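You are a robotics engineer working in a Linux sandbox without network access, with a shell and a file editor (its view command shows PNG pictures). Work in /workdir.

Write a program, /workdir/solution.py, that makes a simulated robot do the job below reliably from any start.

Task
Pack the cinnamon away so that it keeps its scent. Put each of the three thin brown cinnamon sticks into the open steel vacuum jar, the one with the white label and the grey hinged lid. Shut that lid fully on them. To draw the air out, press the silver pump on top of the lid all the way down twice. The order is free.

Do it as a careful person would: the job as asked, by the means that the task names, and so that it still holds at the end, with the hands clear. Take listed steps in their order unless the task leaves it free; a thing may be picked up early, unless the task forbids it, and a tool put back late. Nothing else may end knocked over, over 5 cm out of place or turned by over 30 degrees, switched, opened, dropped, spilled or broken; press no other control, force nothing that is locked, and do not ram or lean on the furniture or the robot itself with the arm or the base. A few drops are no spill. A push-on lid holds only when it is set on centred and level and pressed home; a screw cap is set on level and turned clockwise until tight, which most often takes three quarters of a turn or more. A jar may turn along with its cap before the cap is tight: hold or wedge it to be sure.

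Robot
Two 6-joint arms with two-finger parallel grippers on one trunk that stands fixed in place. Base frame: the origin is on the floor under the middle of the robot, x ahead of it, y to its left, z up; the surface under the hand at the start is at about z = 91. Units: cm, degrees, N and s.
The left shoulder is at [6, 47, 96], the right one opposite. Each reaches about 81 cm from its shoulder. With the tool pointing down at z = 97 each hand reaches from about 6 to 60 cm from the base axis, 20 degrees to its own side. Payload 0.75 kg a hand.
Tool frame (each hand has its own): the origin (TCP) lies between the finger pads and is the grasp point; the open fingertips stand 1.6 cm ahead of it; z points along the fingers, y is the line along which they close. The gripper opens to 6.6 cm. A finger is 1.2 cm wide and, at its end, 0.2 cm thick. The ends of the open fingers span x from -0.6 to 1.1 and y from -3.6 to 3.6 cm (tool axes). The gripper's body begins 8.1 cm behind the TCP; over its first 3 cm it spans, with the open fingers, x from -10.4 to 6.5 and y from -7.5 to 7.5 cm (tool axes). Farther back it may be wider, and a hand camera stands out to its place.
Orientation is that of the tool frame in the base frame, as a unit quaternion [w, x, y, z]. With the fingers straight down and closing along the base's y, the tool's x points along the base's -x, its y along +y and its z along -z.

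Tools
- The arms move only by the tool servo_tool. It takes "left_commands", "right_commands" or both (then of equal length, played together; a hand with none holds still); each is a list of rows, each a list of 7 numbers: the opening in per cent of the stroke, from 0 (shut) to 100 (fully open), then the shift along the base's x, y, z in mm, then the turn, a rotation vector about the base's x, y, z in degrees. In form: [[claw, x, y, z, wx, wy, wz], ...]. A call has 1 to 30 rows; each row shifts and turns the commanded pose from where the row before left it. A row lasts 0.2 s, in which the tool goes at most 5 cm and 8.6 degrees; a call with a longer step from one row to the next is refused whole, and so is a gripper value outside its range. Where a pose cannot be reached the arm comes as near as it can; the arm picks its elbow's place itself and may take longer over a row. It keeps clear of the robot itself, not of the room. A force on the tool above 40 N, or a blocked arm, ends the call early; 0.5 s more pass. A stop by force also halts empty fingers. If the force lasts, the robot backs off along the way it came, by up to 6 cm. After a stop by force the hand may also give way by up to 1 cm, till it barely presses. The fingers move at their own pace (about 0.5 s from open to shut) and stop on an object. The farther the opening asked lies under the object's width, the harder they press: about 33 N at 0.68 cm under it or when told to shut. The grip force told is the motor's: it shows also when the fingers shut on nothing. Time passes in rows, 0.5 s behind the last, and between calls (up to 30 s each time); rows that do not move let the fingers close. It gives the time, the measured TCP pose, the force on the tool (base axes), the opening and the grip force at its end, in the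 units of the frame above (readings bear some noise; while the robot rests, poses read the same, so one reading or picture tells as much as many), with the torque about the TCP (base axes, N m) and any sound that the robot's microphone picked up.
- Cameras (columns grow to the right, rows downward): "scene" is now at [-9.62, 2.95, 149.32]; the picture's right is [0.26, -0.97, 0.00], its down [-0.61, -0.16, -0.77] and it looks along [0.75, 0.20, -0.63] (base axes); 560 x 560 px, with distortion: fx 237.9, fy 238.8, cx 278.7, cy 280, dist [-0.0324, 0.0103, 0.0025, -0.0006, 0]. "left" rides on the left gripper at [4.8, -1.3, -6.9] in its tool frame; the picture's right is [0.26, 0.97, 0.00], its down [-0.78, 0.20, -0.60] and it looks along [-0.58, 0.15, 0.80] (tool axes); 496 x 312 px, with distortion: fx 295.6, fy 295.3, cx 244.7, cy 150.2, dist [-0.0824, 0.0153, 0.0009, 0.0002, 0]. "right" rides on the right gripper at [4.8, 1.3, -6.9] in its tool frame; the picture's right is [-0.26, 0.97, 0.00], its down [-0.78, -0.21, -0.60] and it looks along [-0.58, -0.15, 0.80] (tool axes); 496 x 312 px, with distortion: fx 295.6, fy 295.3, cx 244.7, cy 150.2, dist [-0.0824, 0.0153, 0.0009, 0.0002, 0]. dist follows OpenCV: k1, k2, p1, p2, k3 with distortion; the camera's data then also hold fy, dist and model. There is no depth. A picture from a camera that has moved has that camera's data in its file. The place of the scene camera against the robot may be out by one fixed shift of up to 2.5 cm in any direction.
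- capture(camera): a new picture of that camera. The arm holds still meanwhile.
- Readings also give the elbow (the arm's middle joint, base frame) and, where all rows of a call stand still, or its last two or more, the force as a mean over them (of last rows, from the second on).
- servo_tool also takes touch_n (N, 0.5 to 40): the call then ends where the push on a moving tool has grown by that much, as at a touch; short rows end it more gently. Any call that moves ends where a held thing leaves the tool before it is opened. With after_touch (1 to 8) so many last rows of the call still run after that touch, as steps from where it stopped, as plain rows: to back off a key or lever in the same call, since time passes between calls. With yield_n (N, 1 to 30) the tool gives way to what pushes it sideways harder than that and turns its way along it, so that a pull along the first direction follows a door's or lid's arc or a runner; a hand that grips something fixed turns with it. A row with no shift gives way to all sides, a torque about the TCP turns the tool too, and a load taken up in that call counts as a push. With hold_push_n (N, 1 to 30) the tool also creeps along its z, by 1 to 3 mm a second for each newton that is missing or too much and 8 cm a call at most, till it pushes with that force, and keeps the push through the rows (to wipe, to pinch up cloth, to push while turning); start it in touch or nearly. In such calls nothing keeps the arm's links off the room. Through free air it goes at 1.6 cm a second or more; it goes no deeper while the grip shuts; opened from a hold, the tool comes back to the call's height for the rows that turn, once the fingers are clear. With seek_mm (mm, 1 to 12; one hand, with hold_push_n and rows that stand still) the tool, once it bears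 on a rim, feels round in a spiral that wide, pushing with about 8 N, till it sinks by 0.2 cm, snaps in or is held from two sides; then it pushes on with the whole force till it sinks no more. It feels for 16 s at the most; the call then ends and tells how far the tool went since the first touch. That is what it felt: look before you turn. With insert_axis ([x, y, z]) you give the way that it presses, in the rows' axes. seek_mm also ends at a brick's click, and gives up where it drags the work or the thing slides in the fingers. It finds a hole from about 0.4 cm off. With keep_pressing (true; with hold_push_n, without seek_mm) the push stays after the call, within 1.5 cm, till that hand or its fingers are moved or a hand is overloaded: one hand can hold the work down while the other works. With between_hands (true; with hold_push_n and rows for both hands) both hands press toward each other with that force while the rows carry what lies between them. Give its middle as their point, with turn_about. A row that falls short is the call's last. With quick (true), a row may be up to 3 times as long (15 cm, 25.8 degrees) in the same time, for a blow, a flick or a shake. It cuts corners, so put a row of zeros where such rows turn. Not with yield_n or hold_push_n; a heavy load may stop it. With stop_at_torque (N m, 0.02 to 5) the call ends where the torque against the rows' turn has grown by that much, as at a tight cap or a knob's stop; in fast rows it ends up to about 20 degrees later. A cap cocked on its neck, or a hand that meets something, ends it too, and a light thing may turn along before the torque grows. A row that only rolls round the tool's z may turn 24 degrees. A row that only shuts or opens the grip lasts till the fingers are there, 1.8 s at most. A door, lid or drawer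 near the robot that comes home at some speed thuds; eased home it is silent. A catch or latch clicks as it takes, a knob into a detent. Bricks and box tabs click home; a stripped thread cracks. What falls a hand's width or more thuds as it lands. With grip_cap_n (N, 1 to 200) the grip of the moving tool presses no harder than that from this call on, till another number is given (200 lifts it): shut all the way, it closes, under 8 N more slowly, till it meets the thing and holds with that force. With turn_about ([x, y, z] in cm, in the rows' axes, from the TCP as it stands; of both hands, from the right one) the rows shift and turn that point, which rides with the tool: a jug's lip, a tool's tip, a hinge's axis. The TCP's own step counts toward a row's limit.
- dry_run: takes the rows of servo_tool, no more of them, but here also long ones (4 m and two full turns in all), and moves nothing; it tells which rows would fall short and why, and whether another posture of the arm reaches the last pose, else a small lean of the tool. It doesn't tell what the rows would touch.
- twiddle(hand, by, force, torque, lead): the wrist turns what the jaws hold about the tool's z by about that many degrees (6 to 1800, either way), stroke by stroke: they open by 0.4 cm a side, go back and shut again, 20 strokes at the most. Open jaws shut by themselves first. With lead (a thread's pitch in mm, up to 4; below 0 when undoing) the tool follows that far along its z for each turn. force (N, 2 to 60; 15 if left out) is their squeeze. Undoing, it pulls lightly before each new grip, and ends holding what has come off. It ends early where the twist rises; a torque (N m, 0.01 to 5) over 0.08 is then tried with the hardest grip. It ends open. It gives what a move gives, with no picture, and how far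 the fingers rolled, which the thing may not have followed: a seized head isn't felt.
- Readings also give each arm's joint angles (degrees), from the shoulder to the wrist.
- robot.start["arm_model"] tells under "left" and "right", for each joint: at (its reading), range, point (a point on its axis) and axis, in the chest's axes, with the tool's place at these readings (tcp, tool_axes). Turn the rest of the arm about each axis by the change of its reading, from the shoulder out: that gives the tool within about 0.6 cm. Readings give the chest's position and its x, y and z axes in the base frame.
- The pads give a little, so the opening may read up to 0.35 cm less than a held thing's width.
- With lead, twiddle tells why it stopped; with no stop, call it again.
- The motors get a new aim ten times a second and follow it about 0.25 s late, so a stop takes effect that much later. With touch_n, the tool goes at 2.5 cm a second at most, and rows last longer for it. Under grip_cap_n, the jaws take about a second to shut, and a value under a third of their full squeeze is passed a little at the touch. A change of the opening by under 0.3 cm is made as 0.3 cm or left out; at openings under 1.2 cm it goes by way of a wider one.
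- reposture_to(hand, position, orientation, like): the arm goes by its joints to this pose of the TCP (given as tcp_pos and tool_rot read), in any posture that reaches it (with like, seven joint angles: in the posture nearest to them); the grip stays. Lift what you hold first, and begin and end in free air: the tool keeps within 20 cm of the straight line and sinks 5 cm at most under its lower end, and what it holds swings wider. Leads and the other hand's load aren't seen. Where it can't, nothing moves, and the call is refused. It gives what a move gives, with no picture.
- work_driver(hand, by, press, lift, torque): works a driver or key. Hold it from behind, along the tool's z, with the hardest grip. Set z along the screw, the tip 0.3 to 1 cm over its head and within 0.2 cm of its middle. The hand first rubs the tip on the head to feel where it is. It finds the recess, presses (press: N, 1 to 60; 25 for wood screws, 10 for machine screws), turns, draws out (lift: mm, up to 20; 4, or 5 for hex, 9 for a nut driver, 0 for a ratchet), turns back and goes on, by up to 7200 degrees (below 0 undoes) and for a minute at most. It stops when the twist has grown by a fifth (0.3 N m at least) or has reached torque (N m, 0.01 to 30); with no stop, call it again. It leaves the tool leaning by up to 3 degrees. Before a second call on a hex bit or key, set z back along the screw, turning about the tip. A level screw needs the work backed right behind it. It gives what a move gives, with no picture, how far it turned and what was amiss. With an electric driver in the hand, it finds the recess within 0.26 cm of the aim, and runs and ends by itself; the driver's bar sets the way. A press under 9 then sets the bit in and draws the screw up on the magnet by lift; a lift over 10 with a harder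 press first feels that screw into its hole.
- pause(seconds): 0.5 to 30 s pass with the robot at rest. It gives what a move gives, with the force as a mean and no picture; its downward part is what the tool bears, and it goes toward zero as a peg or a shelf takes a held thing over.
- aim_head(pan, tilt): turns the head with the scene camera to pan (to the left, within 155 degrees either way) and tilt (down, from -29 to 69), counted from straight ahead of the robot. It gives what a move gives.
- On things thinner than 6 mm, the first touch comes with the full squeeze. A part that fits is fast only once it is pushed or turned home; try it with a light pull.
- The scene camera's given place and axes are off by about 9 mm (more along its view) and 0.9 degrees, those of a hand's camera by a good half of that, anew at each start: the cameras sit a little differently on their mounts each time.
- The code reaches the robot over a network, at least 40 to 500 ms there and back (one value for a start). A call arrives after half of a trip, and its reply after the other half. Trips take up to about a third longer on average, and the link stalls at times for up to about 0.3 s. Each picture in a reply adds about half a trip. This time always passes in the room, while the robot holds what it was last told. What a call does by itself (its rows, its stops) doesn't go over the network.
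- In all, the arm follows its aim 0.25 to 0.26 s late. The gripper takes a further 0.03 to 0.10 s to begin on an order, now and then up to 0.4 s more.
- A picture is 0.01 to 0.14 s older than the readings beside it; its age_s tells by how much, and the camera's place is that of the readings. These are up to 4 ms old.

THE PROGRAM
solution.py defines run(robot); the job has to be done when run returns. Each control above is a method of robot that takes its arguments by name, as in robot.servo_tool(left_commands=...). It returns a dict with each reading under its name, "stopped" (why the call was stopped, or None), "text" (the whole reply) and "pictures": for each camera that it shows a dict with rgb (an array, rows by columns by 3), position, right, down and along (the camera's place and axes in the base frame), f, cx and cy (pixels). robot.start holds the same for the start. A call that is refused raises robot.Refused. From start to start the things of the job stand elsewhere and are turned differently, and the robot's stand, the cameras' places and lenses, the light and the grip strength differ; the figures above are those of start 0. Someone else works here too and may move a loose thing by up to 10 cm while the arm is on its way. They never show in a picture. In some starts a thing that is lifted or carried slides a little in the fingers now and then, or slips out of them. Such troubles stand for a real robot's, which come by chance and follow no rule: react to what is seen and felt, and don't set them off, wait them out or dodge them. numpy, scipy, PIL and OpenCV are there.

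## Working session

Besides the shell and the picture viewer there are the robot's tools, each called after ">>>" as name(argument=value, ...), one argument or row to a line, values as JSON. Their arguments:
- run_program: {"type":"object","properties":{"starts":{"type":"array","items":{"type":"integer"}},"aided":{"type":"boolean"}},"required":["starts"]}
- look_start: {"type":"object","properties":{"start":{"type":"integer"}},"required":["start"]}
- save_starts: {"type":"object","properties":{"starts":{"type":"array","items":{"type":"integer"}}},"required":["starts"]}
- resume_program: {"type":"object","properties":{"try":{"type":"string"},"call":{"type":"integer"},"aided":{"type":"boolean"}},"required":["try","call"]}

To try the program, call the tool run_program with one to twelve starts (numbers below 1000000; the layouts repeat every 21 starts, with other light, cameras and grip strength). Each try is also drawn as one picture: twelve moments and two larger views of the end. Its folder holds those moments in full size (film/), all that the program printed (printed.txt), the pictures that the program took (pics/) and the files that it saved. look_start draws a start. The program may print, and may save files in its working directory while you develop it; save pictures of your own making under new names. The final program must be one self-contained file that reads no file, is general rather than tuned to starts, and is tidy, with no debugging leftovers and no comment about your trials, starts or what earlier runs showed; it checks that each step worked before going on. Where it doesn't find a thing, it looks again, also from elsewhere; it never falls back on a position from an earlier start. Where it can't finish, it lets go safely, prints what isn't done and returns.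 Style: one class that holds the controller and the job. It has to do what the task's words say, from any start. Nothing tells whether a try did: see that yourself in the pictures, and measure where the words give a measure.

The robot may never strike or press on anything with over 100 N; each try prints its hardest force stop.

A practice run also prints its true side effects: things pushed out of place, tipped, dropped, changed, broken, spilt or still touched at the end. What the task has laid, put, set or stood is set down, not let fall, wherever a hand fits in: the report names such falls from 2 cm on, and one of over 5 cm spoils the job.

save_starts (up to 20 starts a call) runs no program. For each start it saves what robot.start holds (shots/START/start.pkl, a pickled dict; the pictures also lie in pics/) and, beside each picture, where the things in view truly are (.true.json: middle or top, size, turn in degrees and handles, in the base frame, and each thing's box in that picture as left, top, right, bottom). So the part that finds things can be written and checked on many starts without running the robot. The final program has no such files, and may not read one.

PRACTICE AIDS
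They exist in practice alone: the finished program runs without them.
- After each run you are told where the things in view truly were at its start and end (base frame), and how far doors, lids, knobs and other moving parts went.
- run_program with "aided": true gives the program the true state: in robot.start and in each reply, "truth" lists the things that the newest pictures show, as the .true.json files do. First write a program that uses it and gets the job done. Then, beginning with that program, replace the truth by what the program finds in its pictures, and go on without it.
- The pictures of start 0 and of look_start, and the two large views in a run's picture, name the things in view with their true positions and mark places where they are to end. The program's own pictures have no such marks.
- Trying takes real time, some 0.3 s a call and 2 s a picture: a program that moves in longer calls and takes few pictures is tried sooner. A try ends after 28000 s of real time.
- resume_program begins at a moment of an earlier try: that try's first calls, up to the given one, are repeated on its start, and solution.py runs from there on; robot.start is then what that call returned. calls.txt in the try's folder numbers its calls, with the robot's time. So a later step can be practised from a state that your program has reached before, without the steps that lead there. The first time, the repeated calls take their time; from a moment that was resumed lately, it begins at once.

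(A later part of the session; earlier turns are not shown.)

```bash
cd /workdir; wc -l dev/*.py; cat dev/build.sh
```

```text
    98 dev/base.py
  1288 dev/cur.py
    24 dev/data.py
    72 dev/devlog.py
    33 dev/dims.py
    17 dev/e2.py
    29 dev/e3.py
    37 dev/e4.py
    23 dev/e5.py
    43 dev/e6.py
    29 dev/exp_grasp.py
    20 dev/fake.py
    47 dev/fing.py
    78 dev/jar.py
    19 dev/joff.py
    22 dev/kin.py
    76 dev/lib.py
    14 dev/list.py
    11 dev/mont.py
   301 dev/p1_head.py
   107 dev/p2_motion.py
   357 dev/p3_vision.py
   250 dev/p4_plan.py
   273 dev/p5_job.py
    21 dev/rect.py
    19 dev/show.py
    13 dev/showlog.py
    73 dev/sim.py
     8 dev/t_contact.py
    23 dev/t_feat.py
    10 dev/t_grasp.py
    16 dev/t_hand.py
    19 dev/t_hand2.py
    15 dev/t_handle.py
    26 dev/t_hover.py
    17 dev/t_map.py
    14 dev/t_moved.py
    14 dev/t_over.py
    21 dev/t_plan.py
    16 dev/t_rect.py
    14 dev/t_scene.py
    10 dev/t_smoke.py
    13 dev/t_stick.py
    29 dev/t_sticks.py
    17 dev/t_way.py
    19 dev/views.py
    23 dev/vis.py
     7 dev/watchdog.py
  3725 total
#!/bin/bash
# build.sh -> dev/cur.py ; build.sh final -> solution.py ; build.sh dev -> solution.py with log + watchdog
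cd /workdir/dev
cat p1_head.py p2_motion.py p3_vision.py p4_plan.py p5_job.py > cur.py
[ "$1" = final ] && cp cur.py ../solution.py
[ "$1" = dev ] && cat cur.py devlog.py > ../solution.py
python3 -m py_compile cur.py; wc -l cur.py
```

```bash
cd /workdir; cat dev/p1_head.py dev/p2_motion.py
```

```text
"""Pack three cinnamon sticks into the vacuum jar, shut its lid and work its pump twice.

Units are cm and degrees, in the base frame. The jar's known shape is fitted to every picture
that shows it. That locates the jar and also calibrates the scene camera and the joint offsets
of both arms, so that all moves can be planned in true coordinates against a model of the
hand, the jar and the things that stand about.
"""
from types import SimpleNamespace

import cv2
import numpy as np
from scipy import ndimage
from scipy.sparse.csgraph import dijkstra
from scipy.spatial.transform import Rotation

X, Y, Z = np.eye(3)
COUNTER = 91.0

# Arms. SIDE is the sense in which the waist and the two roll joints count.
HANDS = ("left", "right")
OTHER = {"left": "right", "right": "left"}
SIDE = {"left": -1, "right": 1}
JOINTS = [0, 1, 3, 4, 5, 6]
UPPER_ARM, FOREARM, HAND_LENGTH, UPPER_ARM_BEND = 30.594, 30.0, 19.97, 11.31
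JOINT_LEVER = np.array([0.8, 0.8, 0.6, 0.3, 0.35, 0.15])  # cm that the hand moves for a degree
JOINT_FRICTION = np.array([0.15, 0.9, 0.55, 0.3, 0.3, 0.3])
JOINT_SAG = np.array([0.0, 0.2, 0.45, 0.0, 0.0, 0.0])
FINGERTIP, PINCH = np.array([0.3, 0.0, 1.6]), np.array([0.3, 0.0, 1.3])
FINGER_WIDTH, STROKE, GRASP_OPENING, RELEASE_OPENING = 1.2, 6.6, 3.0, 1.9
MOST_LEAN = 4.0  # out of level, with which both fingers still get down beside a stick

# Jar. On the lid, lengths run from the hinge across it, sideways, and out of its top.
JAR_RADIUS, JAR_INSIDE, JAR_HEIGHT = 5.6, 5.3, 13.0
HINGE_OUT, HINGE_HEIGHT = 6.1, 13.1
LID_OPEN, LID_SHUT = 110.0, 3.0
LID_RADIUS, LID_TOP = 5.7, 1.8
PUMP_RADIUS, PUMP_UNDERSIDE, PUMP_TOP, PUMP_TRAVEL = 1.95, 4.25, 4.9, 2.0
RELEASE_BUTTON = np.array([7.55, -4.05, 2.0])

STICKS, STICK_LENGTH, STICK_WIDTH, STICK_HEIGHT = 3, 7.0, 1.1, 0.9
PUMP_STROKES = 2

# The map of other things: the x and y of its cells, and its layers from bottom to top over the
# counter. Appliances stand behind the working depth, and their handles may reach out to it.
MAP_STEP = 0.5
MAP_X, MAP_Y = np.arange(20, 66, MAP_STEP), np.arange(-60, 60, MAP_STEP)
LOW_THINGS, APPLIANCES, HANDLES = (-9.0, 3.5), (-9.0, 17.0), (7.2, 9.8)
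WORKING_DEPTH = 19.0

INFEASIBLE = 100.0  # the cost from which on a plan can't be used

# The estimated state: the scene camera's shift and turn, the joint offsets, the jar's x, y, yaw.
SCENE, JAR = slice(0, 6), slice(18, 21)
OFFSETS = {"left": slice(6, 12), "right": slice(12, 18)}
STATE_SPREAD = [1.6] * 3 + [0.9] * 3 + [2.3, 0.6, 0.6, 3.3, 2.3, 3.3] * 2 + [3.0, 3.0, 8.0]


def length(v):
    return np.linalg.norm(v, axis=-1)


def unit(v):
    v = np.asarray(v, float)
    return v / (length(v)[..., None] + 1e-12)


def grid(*axes):
    """All combinations of the given values, one to a row."""
    return np.stack(np.meshgrid(*axes, indexing="ij"), -1).reshape(-1, len(axes)).astype(float)


def heading(angle):
    """The level unit vector at this azimuth."""
    angle = np.radians(angle)
    return np.stack([np.cos(angle), np.sin(angle), np.zeros_like(angle)], -1)


def turn(axis, angle=1.0):
    """Rotation matrices for the rotation vectors axis * angle."""
    vectors = np.asarray(axis) * np.asarray(angle, float)[..., None]
    matrices = Rotation.from_rotvec(vectors.reshape(-1, 3), degrees=True).as_matrix()
    return matrices.reshape(*vectors.shape, 3)


def turn_vector(matrices):
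    return Rotation.from_matrix(matrices).as_rotvec(degrees=True)


def transposed(matrices):
    return np.swapaxes(matrices, -1, -2)


def tool_frame(azimuth, tilt, roll):
    """The fingers point tilt away from straight down, toward azimuth."""
    return turn(Z, azimuth) @ turn(Y, 180.0 - np.asarray(tilt)) @ turn(Z, roll)


def box_distance(a, a_low, a_high, b, b_low, b_high):
    """Signed distance from a rectangle; with a as a radius, from a disc or a tube."""
    da, db = np.maximum(a_low - a, a - a_high), np.maximum(b_low - b, b - b_high)
    return np.hypot(np.maximum(da, 0), np.maximum(db, 0)) + np.minimum(np.maximum(da, db), 0)


def circle(centre, a, b, radius, count):
    """Points and tangents of a circle in the plane of a and b."""
    t = np.arange(count)[:, None] * 2 * np.pi / count
    return centre + radius * (a * np.cos(t) + b * np.sin(t)), b * np.cos(t) - a * np.sin(t)


def segment(start, end, count):
    """Points and tangents of a straight edge, short of its corners."""
    return (start + (end - start) * np.linspace(0.07, 0.93, count)[:, None],
            np.tile(unit(end - start), (count, 1)))


def joined(curves):
    return tuple(np.vstack(part) for part in zip(*curves))


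def densified(corners, step):
    """A path through these joint angles, in steps of at most about so many cm."""
    legs = [np.linspace(a, b, int(length((b - a) * JOINT_LEVER) / step) + 2)[1:]
            for a, b in zip(corners, corners[1:])]
    return np.vstack([corners[0]] + legs)


def shortfall(value, wanted, least):
    """A cost: none from the wanted value on, 1 at the least one, and steep below that."""
    part = np.maximum(wanted - value, 0) / (wanted - least)
    return part ** 2 + np.where(part > 1, INFEASIBLE * part, 0)


def sample(image, pixels):
    """Values of an image at pixels of shape (rows, count, 2); zero outside of it."""
    pixels = pixels.astype(np.float32)
    return np.concatenate([cv2.remap(image, pixels[i:i + 30000], None, cv2.INTER_LINEAR)
                           for i in range(0, len(pixels), 30000)])


class CinnamonPacker:
    """Controls the robot and does the job."""

    def __init__(self, robot):
        self.robot = robot
        self.reading = robot.start
        self.random = np.random.default_rng(0)
        self.state = np.zeros(len(STATE_SPREAD))
        self.state[JAR] = 40.0, 0.0, 0.0
        self.covariance = np.diag(np.square(STATE_SPREAD))
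        self.lid_angle = LID_OPEN
        self.clutter = {}
        self.counter_edge = None
        self.sticks = []
        self.attempts = []
        self.packed = 0
        self.lost_over_jar = 0
        self.strokes = 0
        self.arms = {hand: self.make_arm(hand) for hand in HANDS}

    def make_arm(self, hand):
        """What is kept of an arm. Its joint angles are those of the readings."""
        model, q = self.robot.start["arm_model"][hand], self.read_joints(hand)
        return SimpleNamespace(
            shoulder=np.add(model["point"][1], self.robot.start["chest position"]),
            limits=np.array(model["range"])[JOINTS], home=q, rest=q, aim=q,
            sense=np.zeros(6), bias=np.zeros(6), upset=False, opening=STROKE, held=None, grasp=None,
            mount=np.zeros(3), mounted=False, looks=0, sightings=0)

    # ------------------------------------------------------------------ kinematics and shapes

    def read_joints(self, hand):
        return np.array(self.reading[hand + "_joint angles"])[JOINTS]

    def joints(self, hand):
        """The true joint angles: the readings with the calibrated offsets."""
        return self.read_joints(hand) + self.state[OFFSETS[hand]]

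    def pose(self, hand):
        return self.forward(hand, self.joints(hand))[:2]

    def fingertip(self, hand):
        tcp, tool = self.pose(hand)
        return tcp + tool @ FINGERTIP

    def grip_width(self, hand):
        return self.reading[hand + "_grip_width"]

    def forward(self, hand, q):
        """TCP, tool axes and elbow for joint angles of any leading shape."""
        side = SIDE[hand]
        waist = turn(Z, side * q[..., 0])
        upper = waist @ turn(Y, q[..., 1] + UPPER_ARM_BEND)
        elbow = self.arms[hand].shoulder + UPPER_ARM * upper[..., 2]
        fore = waist @ turn(Y, q[..., 1] + q[..., 2])
        tool = fore @ turn(Z, side * q[..., 3]) @ turn(Y, q[..., 4]) @ turn(Z, side * q[..., 5])
        return elbow + FOREARM * fore[..., 2] + HAND_LENGTH * tool[..., 2], tool, elbow

    def inverse(self, hand, tcp, tool):
        """Joint angles for tool poses, and how awkward each is: 0 easy, from 1 on unusable."""
        side = SIDE[hand]
        wrist = tcp - HAND_LENGTH * tool[..., 2] - self.arms[hand].shoulder
        reach = length(wrist)
        azimuth = np.degrees(np.arctan2(wrist[..., 1], wrist[..., 0]))
        polar = np.degrees(np.arccos(wrist[..., 2] / reach))

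        def corner(near, far):
            cosine = (near ** 2 + reach ** 2 - far ** 2) / (2 * near * reach)
            return np.degrees(np.arccos(np.clip(cosine, -1, 1)))

        upper = polar - corner(UPPER_ARM, FOREARM) - UPPER_ARM_BEND
        fore = polar + corner(FOREARM, UPPER_ARM)
        rest = transposed(turn(Z, azimuth) @ turn(Y, fore)) @ tool
        q = np.stack([side * azimuth, upper, fore - upper,
                      side * np.degrees(np.arctan2(rest[..., 1, 2], rest[..., 0, 2])),
                      np.degrees(np.arccos(np.clip(rest[..., 2, 2], -1, 1))),
                      side * np.degrees(np.arctan2(rest[..., 2, 1], -rest[..., 2, 0]))], -1)
        read, (low, high) = q - self.state[OFFSETS[hand]], self.arms[hand].limits.T
        room = np.minimum(read - low, high - read).min(-1)
        awkward = np.maximum.reduce([(reach - 53.0) / 4.8, (24.0 - reach) / 4.0,
                                     (14.0 - room) / 9.0, (32.0 - q[..., 4]) / 16.0,
                                     (np.abs(q[..., 3]) - 70.0) / 40.0])
        return q, np.maximum(awkward, 0)

    @staticmethod
    def finger_points(width):
        """Points round the fingers' cross-sections in the tool frame, from the tips backward."""
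        z = np.array([1.6, 0.6, -0.4, -1.4, -2.4, -3.4, -4.4, -5.4, -6.8])
        depth = [-1.6, 2.3, 5.3, 6.8]
        xs = [np.interp(-z, depth, x) for x in ([-0.2, -1.5, -2.6, -1.8], [0.85, 1.9, 3.0, 2.3])]
        ys = [np.interp(-z, depth, y) for y in ([0.01, 0.3, 0.4, 0.4], [0.25, 1.7, 2.5, 2.5])]
        xs.append(sum(xs) / 2)
        corners = [np.stack([x, sign * y, z], -1) for sign in (-1, 1) for x in xs for y in ys]
        shut = np.stack(corners, 1).reshape(-1, 3)
        return shut + np.multiply.outer(width, np.sign(shut) * Y / 2)

    def arm_spheres(self, hand, tcp, tool, elbow):
        """Centres and radii of spheres that cover the gripper's body and the forearm."""
        side = SIDE[hand]
        body = np.array([(x, y, -9.4, 1.45) for x in (-1.7, 1.4) for y in np.linspace(-6.2, 6.2, 8)]
                        + [(5.0, 1.3 * side, -7.5, 1.7), (3.4, 0.6 * side, -9.6, 1.5),
                           (-7.9, 0, -10.8, 3.0), (-4.2, 0, -11.6, 1.8)]
                        + [(0, 0, z, 3.6) for z in (-13.0, -16.5, -20.0)])
        centres = tcp[..., None, :] + body[:, :3] @ transposed(tool)
        wrist = centres[..., -1:, :]
        forearm = wrist + (elbow[..., None, :] - wrist) * np.linspace(0.125, 1, 8)[:, None]
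        return np.concatenate([centres, forearm], -2), np.r_[body[:, 3], [3.2] * 8]

    def arm_shape(self, hand, q, opening, held=None):
        """Points and radii that cover the fingers, then the rest of the arm and a held stick."""
        tcp, tool, elbow = self.forward(hand, q)
        centres, radii = self.arm_spheres(hand, tcp, tool, elbow)
        fingers = self.finger_points(opening)
        stick = np.empty((0, 3)) if held is None else np.linspace(*held, 7)
        placed = [tcp[..., None, :] + part @ transposed(tool) for part in (fingers, stick)]
        return (np.concatenate([placed[0], centres, placed[1]], -2),
                np.r_[np.zeros(fingers.shape[-2]), radii, np.full(len(stick), STICK_WIDTH / 2)])

    @property
    def jar_foot(self):
        return np.r_[self.state[JAR][:2], COUNTER]

    @property
    def jar_mouth(self):
        return self.jar_foot + JAR_HEIGHT * Z

    def lid_frame(self, angle=None, yaw=None):
        """The hinge, and as rows the lid's axes: across it, sideways, out of its top."""
        out = heading(self.state[JAR][2] if yaw is None else yaw)
        angle = np.radians(self.lid_angle if angle is None else angle)[..., None]
        across, up = Z * np.sin(angle) - out * np.cos(angle), Z * np.cos(angle) + out * np.sin(angle)
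        axes = np.stack([across, np.cross(across, up), up], -2)
        return self.jar_foot + HINGE_OUT * out + HINGE_HEIGHT * Z, axes

    def jar_distances(self, points, lid=None):
        """Signed distances of points from the jar's wall, the lid, the pump, the release button."""
        hinge, axes = lid or self.lid_frame()
        rel = points - self.jar_foot
        wall = box_distance(np.hypot(rel[..., 0], rel[..., 1]), JAR_INSIDE - 0.1, JAR_RADIUS,
                            rel[..., 2], 0, JAR_HEIGHT)
        on_lid = (points - hinge) @ transposed(axes)
        across, side, up = np.moveaxis(on_lid, -1, 0)
        radius = np.hypot(across - HINGE_OUT, side)
        disc = box_distance(radius, -9, LID_RADIUS, up, 0, LID_TOP)
        tab = box_distance(np.hypot(across - 11.6, side), -9, 1.7, up, 0.4, 1.2)
        cap = box_distance(radius, -9, PUMP_RADIUS, up, PUMP_UNDERSIDE, PUMP_TOP)
        stem = box_distance(radius, -9, 1.1, up, 1.0, PUMP_UNDERSIDE + 0.2)
        button = length(on_lid - RELEASE_BUTTON) - 0.9
        return wall, np.minimum(disc, tab), np.minimum(cap, stem), button

    def clutter_distance(self, points, layer):
        """Signed distances of points from the other things in a layer of the map."""
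        rows, columns = (np.clip(((points[..., i] - axis[0]) / MAP_STEP).round().astype(int),
                                 0, len(axis) - 1) for i, axis in enumerate((MAP_X, MAP_Y)))
        return box_distance(self.clutter[layer][rows, columns], -99, 0, points[..., 2] - COUNTER, *layer)

    def clearance(self, hand, q, opening, held=None):
        """How far the arm stays from everything at these joint angles."""
        points, radii = self.arm_shape(hand, q, opening, held)
        distances = [*self.jar_distances(points), points[..., 2] - COUNTER,
                     *(self.clutter_distance(points, layer) for layer in self.clutter)]
        return (np.minimum.reduce(distances) - radii).min(-1)

    # ------------------------------------------------------------------ moving

    def joint_lead(self, hand, q, sense):
        """How far the aim must lead joints that move in this sense, against friction and sag."""
        tcp, tool, _ = self.forward(hand, q)
        stretch = length((tcp - HAND_LENGTH / 2 * tool[..., 2] - self.arms[hand].shoulder)[..., :2])
        load = (stretch[..., None] - 28) * [0, 1, 0, 0, 0, 0]
        return 0.8 * sense * (JOINT_FRICTION + 0.02 * load) - JOINT_SAG - 0.04 * load

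    def servo(self, hand, steps):
        """Send rows of shifts and turns with the arm's opening; raise an error if they end early."""
        arm = self.arms[hand]
        rows = [[100 * arm.opening / STROKE, *map(float, step)] for step in steps]
        for first in range(0, len(rows), 30):
            self.reading = self.robot.servo_tool(**{hand + "_commands": rows[first:first + 30]})
            reason = self.reading["stopped"] or next((key for key in self.reading if "out of reach" in key), None)
            if reason:
                arm.rest = arm.aim = self.read_joints(hand)
                arm.bias, arm.upset = np.zeros(6), True
                raise RuntimeError(reason)

    def grip(self, hand, opening):
        if opening != self.arms[hand].opening:
            self.arms[hand].opening = opening
            self.servo(hand, np.zeros((1, 6)))

    def follow(self, hand, waypoints, pace=3.0, touching=False):
        """Move through true joint angles at so many cm a row.

        After a free move, what the arm is off by is learnt as a bias. If that is much, it has met
        something, unless a stop has just upset its aim. After a move that may have touched
        something, the next one goes on from where the arm was meant to be.
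        """
        arm = self.arms[hand]
        path = densified(np.vstack([arm.rest, waypoints - self.state[OFFSETS[hand]]]), 0.4)
        senses = [arm.sense]
        for step in np.diff(path, axis=0):
            senses.append(np.clip(senses[-1] + step / 0.08, -1, 1))
        aims = path + self.joint_lead(hand, path, np.array(senses)) + arm.bias
        aims = densified(np.vstack([arm.aim, aims]), 0.5)
        steps = self.tool_steps(hand, aims)
        way = np.r_[0, np.cumsum(np.maximum(length(steps[:, :3]) / 10, length(steps[:, 3:]) / 2.5) + 1e-6)]
        marks = np.linspace(0, way[-1], int(way[-1] / pace) + 2)
        aims = np.stack([np.interp(marks, way, column) for column in aims.T], -1)
        arm.sense = senses[-1]
        self.servo(hand, self.tool_steps(hand, aims))
        arm.aim, arm.rest = aims[-1], path[-1]
        if touching:
            return
        reached = self.read_joints(hand)
        tcp, meant = self.forward(hand, np.array([reached, arm.rest]))[0]
        if not arm.upset and length(tcp - meant) > 0.5 + 0.018 * length(tcp - arm.shoulder):
            arm.upset = True
            raise RuntimeError("the arm was held up")
        arm.rest, arm.upset = reached, False
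        arm.bias = arm.aim - reached - self.joint_lead(hand, reached, arm.sense)

    def tool_steps(self, hand, q):
        """The shifts in mm and the turns between successive joint angles."""
        tcp, tool, _ = self.forward(hand, q)
        return np.c_[10 * np.diff(tcp, axis=0), turn_vector(tool[1:] @ transposed(tool[:-1]))]

    def glide(self, hand, tcp, tool, pace=1.0, touching=False):
        """Move the tool along a straight line."""
        start, start_tool, _ = self.forward(hand, self.arms[hand].rest + self.state[OFFSETS[hand]])
        parts = np.linspace(0, 1, int(length(tcp - start)) + 2)[1:]
        tools = turn(turn_vector(tool @ start_tool.T), parts) @ start_tool
        self.follow(hand, self.inverse(hand, start + parts[:, None] * (tcp - start), tools)[0], pace, touching)

    def settle(self, hand, tcp, tool, tolerance=0.3):
        """Work off what the soft joints leave of the way to a nearby pose."""
        for _ in range(3):
            if length(self.fingertip(hand) - tcp - tool @ FINGERTIP) < tolerance:
                break
            self.follow(hand, self.inverse(hand, tcp, tool)[0], 1.5)

    def press(self, hand, tcp, tool, pace, step, count):
        """Aim at a pose and then lower, step by step; tell whether the hand has come to a stand."""
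        self.glide(hand, tcp, tool, pace, touching=True)
        for index in range(1, count + 1):
            before = self.reading[hand + "_tcp_pos"][2]
            self.glide(hand, tcp - index * step * Z, tool, pace, touching=True)
            if before - self.reading[hand + "_tcp_pos"][2] < 0.35 * step:
                return True
        return False

    def travel(self, hand, goal, margin=2.5, pace=3.0):
        """Go round everything to these joint angles, with a stick over the counter if possible."""
        for share, inset in ((1.0, 4), (0.6, 1), (0.3, -6)):
            front = self.counter_edge + (-6 if self.arms[hand].held is None else inset)
            waypoints = self.find_way(hand, self.joints(hand), goal, share * margin, front)
            if waypoints is not None:
                return self.follow(hand, waypoints, pace)
        raise RuntimeError("there is no free way for the arm")

    def withdraw(self, hand):
        """Bring an arm out of the way: with a stick low over the counter, else home and open."""
        arm = self.arms[hand]
        goal = arm.home + self.state[OFFSETS[hand]]
        if arm.held is not None:
            tcp, tool, _ = self.forward(hand, goal)
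            goal = self.inverse(hand, np.array([self.counter_edge + 7, tcp[1], COUNTER + 11]), tool)[0]
        if length((self.joints(hand) - goal) * JOINT_LEVER) > 5:
            self.travel(hand, goal)
        if arm.held is None:
            self.grip(hand, STROKE)
```

```bash
cd /workdir; cat dev/p4_plan.py
```

```text
    # ------------------------------------------------------------------ planning

    def find_way(self, hand, start, goal, margin, front):
        """Waypoints, all at an x beyond front, of a short way that keeps the margin, or None.

        The margin narrows toward an end that lacks it.
        """
        arm = self.arms[hand]
        ends = np.array([start, goal])
        room = self.clearance(hand, ends, arm.opening, arm.held)

        def free(q):
            away = length((q[:, None] - ends) * JOINT_LEVER)
            needed = np.minimum((room + 0.2 * away).min(1) - 0.25, margin)
            return self.clearance(hand, q, arm.opening, arm.held) >= needed

        def usable(q):
            tcp, tool, _ = self.forward(hand, q)
            return q[(self.inverse(hand, tcp, tool)[1] < 1) & (tcp[:, 0] > front) & free(q)]

        between = start + self.random.uniform(0, 1, (300, 1)) * (goal - start)
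        nodes = [ends, usable(between + self.random.normal(size=(300, 6)) * [14, 18, 14, 15, 18, 10])[:50]]
        for end in ends:
            tcp, tool, _ = self.forward(hand, end)
            steps = self.random.normal(size=(150, 3)) * 5 + 3 * Z
            near = usable(self.inverse(hand, tcp + steps, tool)[0])
            direct = free(np.linspace(end, near, 7).reshape(-1, 6)).reshape(7, -1).all(0)
            nodes.append(np.vstack([near[direct], near[~direct]])[:20])
        nodes = np.vstack(nodes)
        costs = length((nodes[:, None] - nodes) * JOINT_LEVER) + 3.0
        for _ in range(500):
            previous = dijkstra(costs, indices=1, return_predecessors=True)[1]
            if previous[0] < 0:
                break
            way = [0]
            while way[-1] != 1:
                way.append(previous[way[-1]])
            blocked = [(a, b) for a, b in zip(way, way[1:]) if not free(densified(nodes[[a, b]], 1.2)).all()]
            if not blocked:
                return nodes[way[1:]]
            for a, b in blocked:
                costs[a, b] = costs[b, a] = 0
        return None

    def optimise(self, hand, poses, cost, bounds, start=None):
        """The best plan out of a family, by a random search that narrows.

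        poses gives for each choice a row of TCPs and of tool axes. cost is added to that of
        their awkwardness; it takes the choices, the TCPs, the tool axes and the joint angles.
        """
        def total(choices):
            tcp, tool = poses(choices)
            q, awkward = self.inverse(hand, tcp, tool)
            costs = 3 * shortfall(-awkward.max(1), 0, -1)
            hopeful = np.argsort(costs)[:700]
            costs[hopeful] += cost(choices[hopeful], tcp[hopeful], tool[hopeful], q[hopeful])
            return hopeful[np.argsort(costs[hopeful])], costs

        low, high = np.array(bounds, float).T
        choices = self.random.uniform(low, high, (2500, len(low))) if start is None else start[None]
        for scale in (0.12, 0.08, 0.05, 0.03, 0.02, 0.01)[0 if start is None else 3:]:
            best = choices[total(choices)[0][:16]]
            noise = self.random.normal(size=(256 // len(best), *best.shape)) * scale * (high - low)
            choices = np.vstack([best, np.clip(best + noise, low, high).reshape(-1, len(low))])
        order, costs = total(choices)
        tcp, tool = (part[0] for part in poses(choices[order[:1]]))
        return SimpleNamespace(hand=hand, choice=choices[order[0]], cost=costs[order[0]],
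                               tcp=tcp, tool=tool, q=self.inverse(hand, tcp, tool)[0])

    @staticmethod
    def best_plan(plans, purpose):
        plan = min(plans, key=lambda plan: plan.cost)
        if plan.cost >= INFEASIBLE:
            raise RuntimeError(f"no arm has the reach and the room to {purpose}")
        return plan

    def azimuths(self, hand, target, span):
        """The directions that lie within span of that from the shoulder to the target."""
        x, y, _ = target - self.arms[hand].shoulder
        return np.degrees(np.arctan2(y, x)) + np.array([-span, span])

    def plan_look(self, hand, target, margin, rolls=(-170, 170), steep=False):
        """A pose from which the hand's camera sees the target; if steep, from above and past the jar."""
        lens, sight = np.array([4.8, 1.3 * SIDE[hand], -6.9]), unit([-0.45, -0.12 * SIDE[hand], 0.88])

        def poses(choices):
            azimuth, tilt, roll, distance = choices.T[..., None]
            tool = tool_frame(azimuth, tilt, roll)
            return target - distance[..., None] * (tool @ sight) - tool @ lens, tool

        def cost(choices, tcp, tool, q):
            _, tilt, _, distance = choices.T
            line = tool @ sight
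            slope = np.degrees(np.arcsin(-line[:, 0, 2]))
            costs = (shortfall(self.clearance(hand, q[:, 0], STROKE), margin + 1.5, margin)
                     + ((distance - 26) / 6) ** 2 + (tilt / 45) ** 2)
            if not steep:
                return costs + ((slope - 50) / 15) ** 2
            passing = np.minimum.reduce(self.jar_distances(target - np.arange(1, 28)[:, None] * line))
            return costs + ((slope - 75) / 15) ** 2 + 3 * shortfall(passing.min(1), 3.0, 0.0)

        return self.optimise(hand, poses, cost, [self.azimuths(hand, target, 60), (0, 70), rolls, (18, 42)])

    @staticmethod
    def grasp_poses(place, direction, pitch, lean):
        """Poses from hovering over a place down to where the fingers shut across a direction."""
        tool = turn(Z, direction) @ turn(X, lean) @ turn(Y, 180 + pitch)
        tcp = np.insert(place, 2, COUNTER + STICK_HEIGHT / 2, axis=-1) - tool @ PINCH
        return tcp - np.array([[4.0], [2.0], [0.0]]) * tool[..., 2], tool.repeat(3, 1)

    def grasp_crowding(self, hand, q, opening=GRASP_OPENING, caution=0.0):
        """The cost of how near grasp poses come to other things."""
        points, radii = self.arm_shape(hand, q, opening)
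        jar, handles, appliances, low, counter = ((distance - radii).min((1, 2)) for distance in (
            np.minimum.reduce(self.jar_distances(points)),
            *(self.clutter_distance(points, layer) for layer in (HANDLES, APPLIANCES, LOW_THINGS)),
            np.where(radii > 0, points[..., 2] - COUNTER, 99)))
        return (5 * shortfall(jar, 2.2 + caution, 0.5) + 5 * shortfall(handles, 2.0 + caution, 0.0)
                + 2 * shortfall(appliances, 2.0 + caution, -1.5) + shortfall(low, 1.0 + caution, -2.5)
                + 3 * shortfall(counter, 2.5, 1.0))

    def plan_grasp(self, hand, stick, caution, start=None):
        """The grasp of a stick that is most nearly upright and leaves room; with caution, more room.

        Fingers that are twisted against the stick open wider, and turn it into line as they shut.
        """
        def opening(twist):
            cosine, sine, _ = heading(np.abs(twist)).T
            return np.minimum((GRASP_OPENING + FINGER_WIDTH * sine) / cosine, STROKE)

        def poses(choices):
            pitch, lean, twist, along, flip = choices.T[..., None]
            direction = stick[2] + 180 * np.round(flip)
            place = stick[:2] + along[..., None] * heading(direction)[..., :2]
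            return self.grasp_poses(place, direction + twist, pitch, lean)

        def cost(choices, tcp, tool, q):
            _, _, twist, along, _ = np.abs(choices.T)
            cosine, sine, _ = heading(twist).T
            overhang = STICK_LENGTH / 2 - along - (FINGER_WIDTH + STICK_WIDTH * sine) / cosine / 2
            return (np.square(choices[:, :4] / [35, 4, 28, 2]).sum(1) + 2 * shortfall(overhang, 2.0, 0.7)
                    + self.grasp_crowding(hand, q, opening(twist)[:, None], caution))

        bounds = [(-55, 55), (-MOST_LEAN, MOST_LEAN), (-52, 52), (-2.2, 2.2), (0, 1)]
        plan = self.optimise(hand, poses, cost, bounds, start)
        pitch, _, twist, along, _ = plan.choice
        ends = np.outer(np.array([-0.5, 0.5]) * STICK_LENGTH - along, X)
        plan.held = PINCH + ends @ turn(Y, 180 + pitch)
        plan.stick, plan.caution, plan.opening = stick, caution, opening(twist)
        return plan

    def plan_placing(self, hand, held, start=None):
        """Poses that take a held stick from over the jar's mouth as deep into it as the hand fits."""
        def poses(choices):
            azimuth, tilt, roll, _, _, depth, slant = choices.T[..., None]
            tool = tool_frame(azimuth, tilt, roll)
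            tcp = self.jar_mouth + choices[:, None, 3:6] * [1, 1, -1] - tool @ held.mean(0)
            out = Z - slant[..., None] * (tool[..., 2] + Z)
            rise = depth + np.abs(tool[..., 2, :] @ (held[1] - held[0])) / 2 + 3.0
            way = np.linspace(1, 0, 5) * rise / out[..., 2]
            return tcp + way[..., None] * out, tool.repeat(5, 1)

        def cost(choices, tcp, tool, q):
            ends = tcp[:, -1:] + held @ transposed(tool[:, -1]) - self.jar_mouth
            inside = JAR_INSIDE - STICK_WIDTH / 2 - length(ends[..., :2]).max(1)
            room = self.clearance(hand, q, RELEASE_OPENING, held)
            return (4 * shortfall(room.min(1), 1.5, 0.5) + 2 * shortfall(inside, 1.5, 0.5)
                    + shortfall(room[:, 0], 2.5, 0.5) + 0.35 * (ends[..., 2].min(1) + JAR_HEIGHT)
                    + shortfall(choices[:, 5], 1.5, -2.0))

        bounds = [self.azimuths(hand, self.jar_foot, 75), (0, 70), (-175, 175),
                  (-2.5, 2.5), (-2.5, 2.5), (-1.5, 8), (0, 1)]
        return self.optimise(hand, poses, cost, bounds, start)

    def plan_laying(self, hand):
        """Poses that lay the held stick on a free spot, if possible within the other hand's reach."""
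        grasp, other = self.arms[hand].grasp, OTHER[hand]
        rest = [stick[:2] for stick in self.sticks if length((stick - grasp.stick)[:2]) > 2]

        def poses(choices):
            pitch, _, _, along, _ = grasp.choice
            direction, lean = choices.T[2:4, :, None]
            place = choices[:, None, :2] + along * heading(direction)[..., :2]
            return self.grasp_poses(place, direction, pitch, lean)

        def cost(choices, tcp, tool, q):
            direction, lean, *regrasp, flip = choices.T[2:, :, None]
            q_other, awkward = self.inverse(other, *self.grasp_poses(
                choices[:, None, :2], direction + 180 * np.round(flip), *regrasp))
            taking = 3 * shortfall(-awkward.max(1), 0, -1) + self.grasp_crowding(other, q_other)
            spots = np.insert(choices[:, :2], 2, COUNTER, axis=1)
            room = np.minimum.reduce([self.clutter_distance(spots, LOW_THINGS), self.jar_distances(spots)[0],
                                      *(length(choices[:, :2] - place) for place in rest)])
            return (self.grasp_crowding(hand, q) + 3 * shortfall(room, 6.0, 4.0) + 8 * np.log1p(taking)
                    + np.square(choices[:, 3:6] / [20, 35, 14]).sum(1))

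        return self.optimise(hand, poses, cost, [self.counter_edge + np.array([4, 17]), (-35, 35), (-180, 180),
                                                 (-35, 35), (-55, 55), (-MOST_LEAN, MOST_LEAN), (0, 1)])

    def plan_shutting(self, hand):
        """Poses in which the shut fingers push the lid over, near its free edge, till it is down."""
        angles = np.linspace(self.lid_angle + 14, 0, 9)
        hinge, axes = self.lid_frame(angles)
        lids = self.lid_frame(np.minimum(angles, self.lid_angle))
        fingers = self.finger_points(0)
        parts = np.linspace(0, 1, len(angles))

        def poses(choices):
            azimuth, tilt, end_azimuth, end_tilt, roll, bearing = choices.T[..., None]
            tool = tool_frame(azimuth + parts * (end_azimuth - azimuth), tilt + parts * (end_tilt - tilt), roll)
            spot = (HINGE_OUT, 0, LID_TOP) + (LID_RADIUS - 1.2) * heading(bearing)
            on_lid = spot[..., None, :] + (fingers - FINGERTIP) @ transposed(axes @ tool)
            over = np.hypot(on_lid[..., 0] - HINGE_OUT, on_lid[..., 1]) < LID_RADIUS + 0.3
            spot = spot + ((LID_TOP - on_lid[..., 2]) * over).max(-1)[..., None] * Z
            return hinge + (spot[..., None, :] @ axes)[..., 0, :] - tool @ FINGERTIP, tool

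        def cost(choices, tcp, tool, q):
            points, radii = self.arm_shape(hand, q, 0)
            wall, lid, pump, button = (distance - radii for distance in self.jar_distances(points, lids))
            body = np.minimum(wall, lid)[..., len(fingers):]
            tall = self.clutter_distance(points, APPLIANCES) - radii
            facing = (tool[..., 2] * axes[:, 2]).sum(-1)
            return (3 * shortfall(np.minimum(pump, button).min((1, 2)), 1.6, 0.4)
                    + 2 * shortfall(body.min((1, 2)), 2.5, 0.8) + 2 * shortfall(tall.min((1, 2)), 1.5, -2.0)
                    + 2 * shortfall(lid[:, 0].min(1), 1.6, 0.6) + 3 * shortfall(-facing.max(1), 0.1, -0.75)
                    + 2 * shortfall(-facing[:, -1], 0.85, 0.4) + (choices[:, 5] / 40) ** 2
                    + np.square((choices[:, 2:4] - choices[:, :2]) / 50).sum(1))

        azimuths = self.azimuths(hand, self.jar_foot, 85)
        plan = self.optimise(hand, poses, cost, [azimuths, (0, 85), azimuths, (0, 65), (-175, 175), (-75, 75)])
        plan.angles = angles
        return plan

    def plan_pumping(self, hand, start=None):
        """Poses of the shut fingers over the pump, on its cap, and with the cap all the way down."""
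        top = self.jar_foot + (HINGE_HEIGHT + PUMP_TOP) * Z
        tips = self.finger_points(0)[:12]

        def poses(choices):
            tool = tool_frame(*choices.T[..., None])
            tcp = top - tool @ FINGERTIP - ((tips - FINGERTIP) @ transposed(tool))[..., 2:].min(-2) * Z
            return tcp + np.outer([1.8, 0, -PUMP_TRAVEL, -PUMP_TRAVEL - 2], Z), tool.repeat(4, 1)

        def cost(choices, tcp, tool, q):
            points, radii = self.arm_shape(hand, q[:, 2], 0)
            button = (self.jar_distances(points)[3] - radii).min(1)
            return (choices[:, 1] / 25) ** 2 + (choices[:, 2] / 300) ** 2 + 2 * shortfall(button, 2.8, 1.0)

        return self.optimise(hand, poses, cost, [self.azimuths(hand, top, 50), (0, 62), (-150, 150)], start)
```

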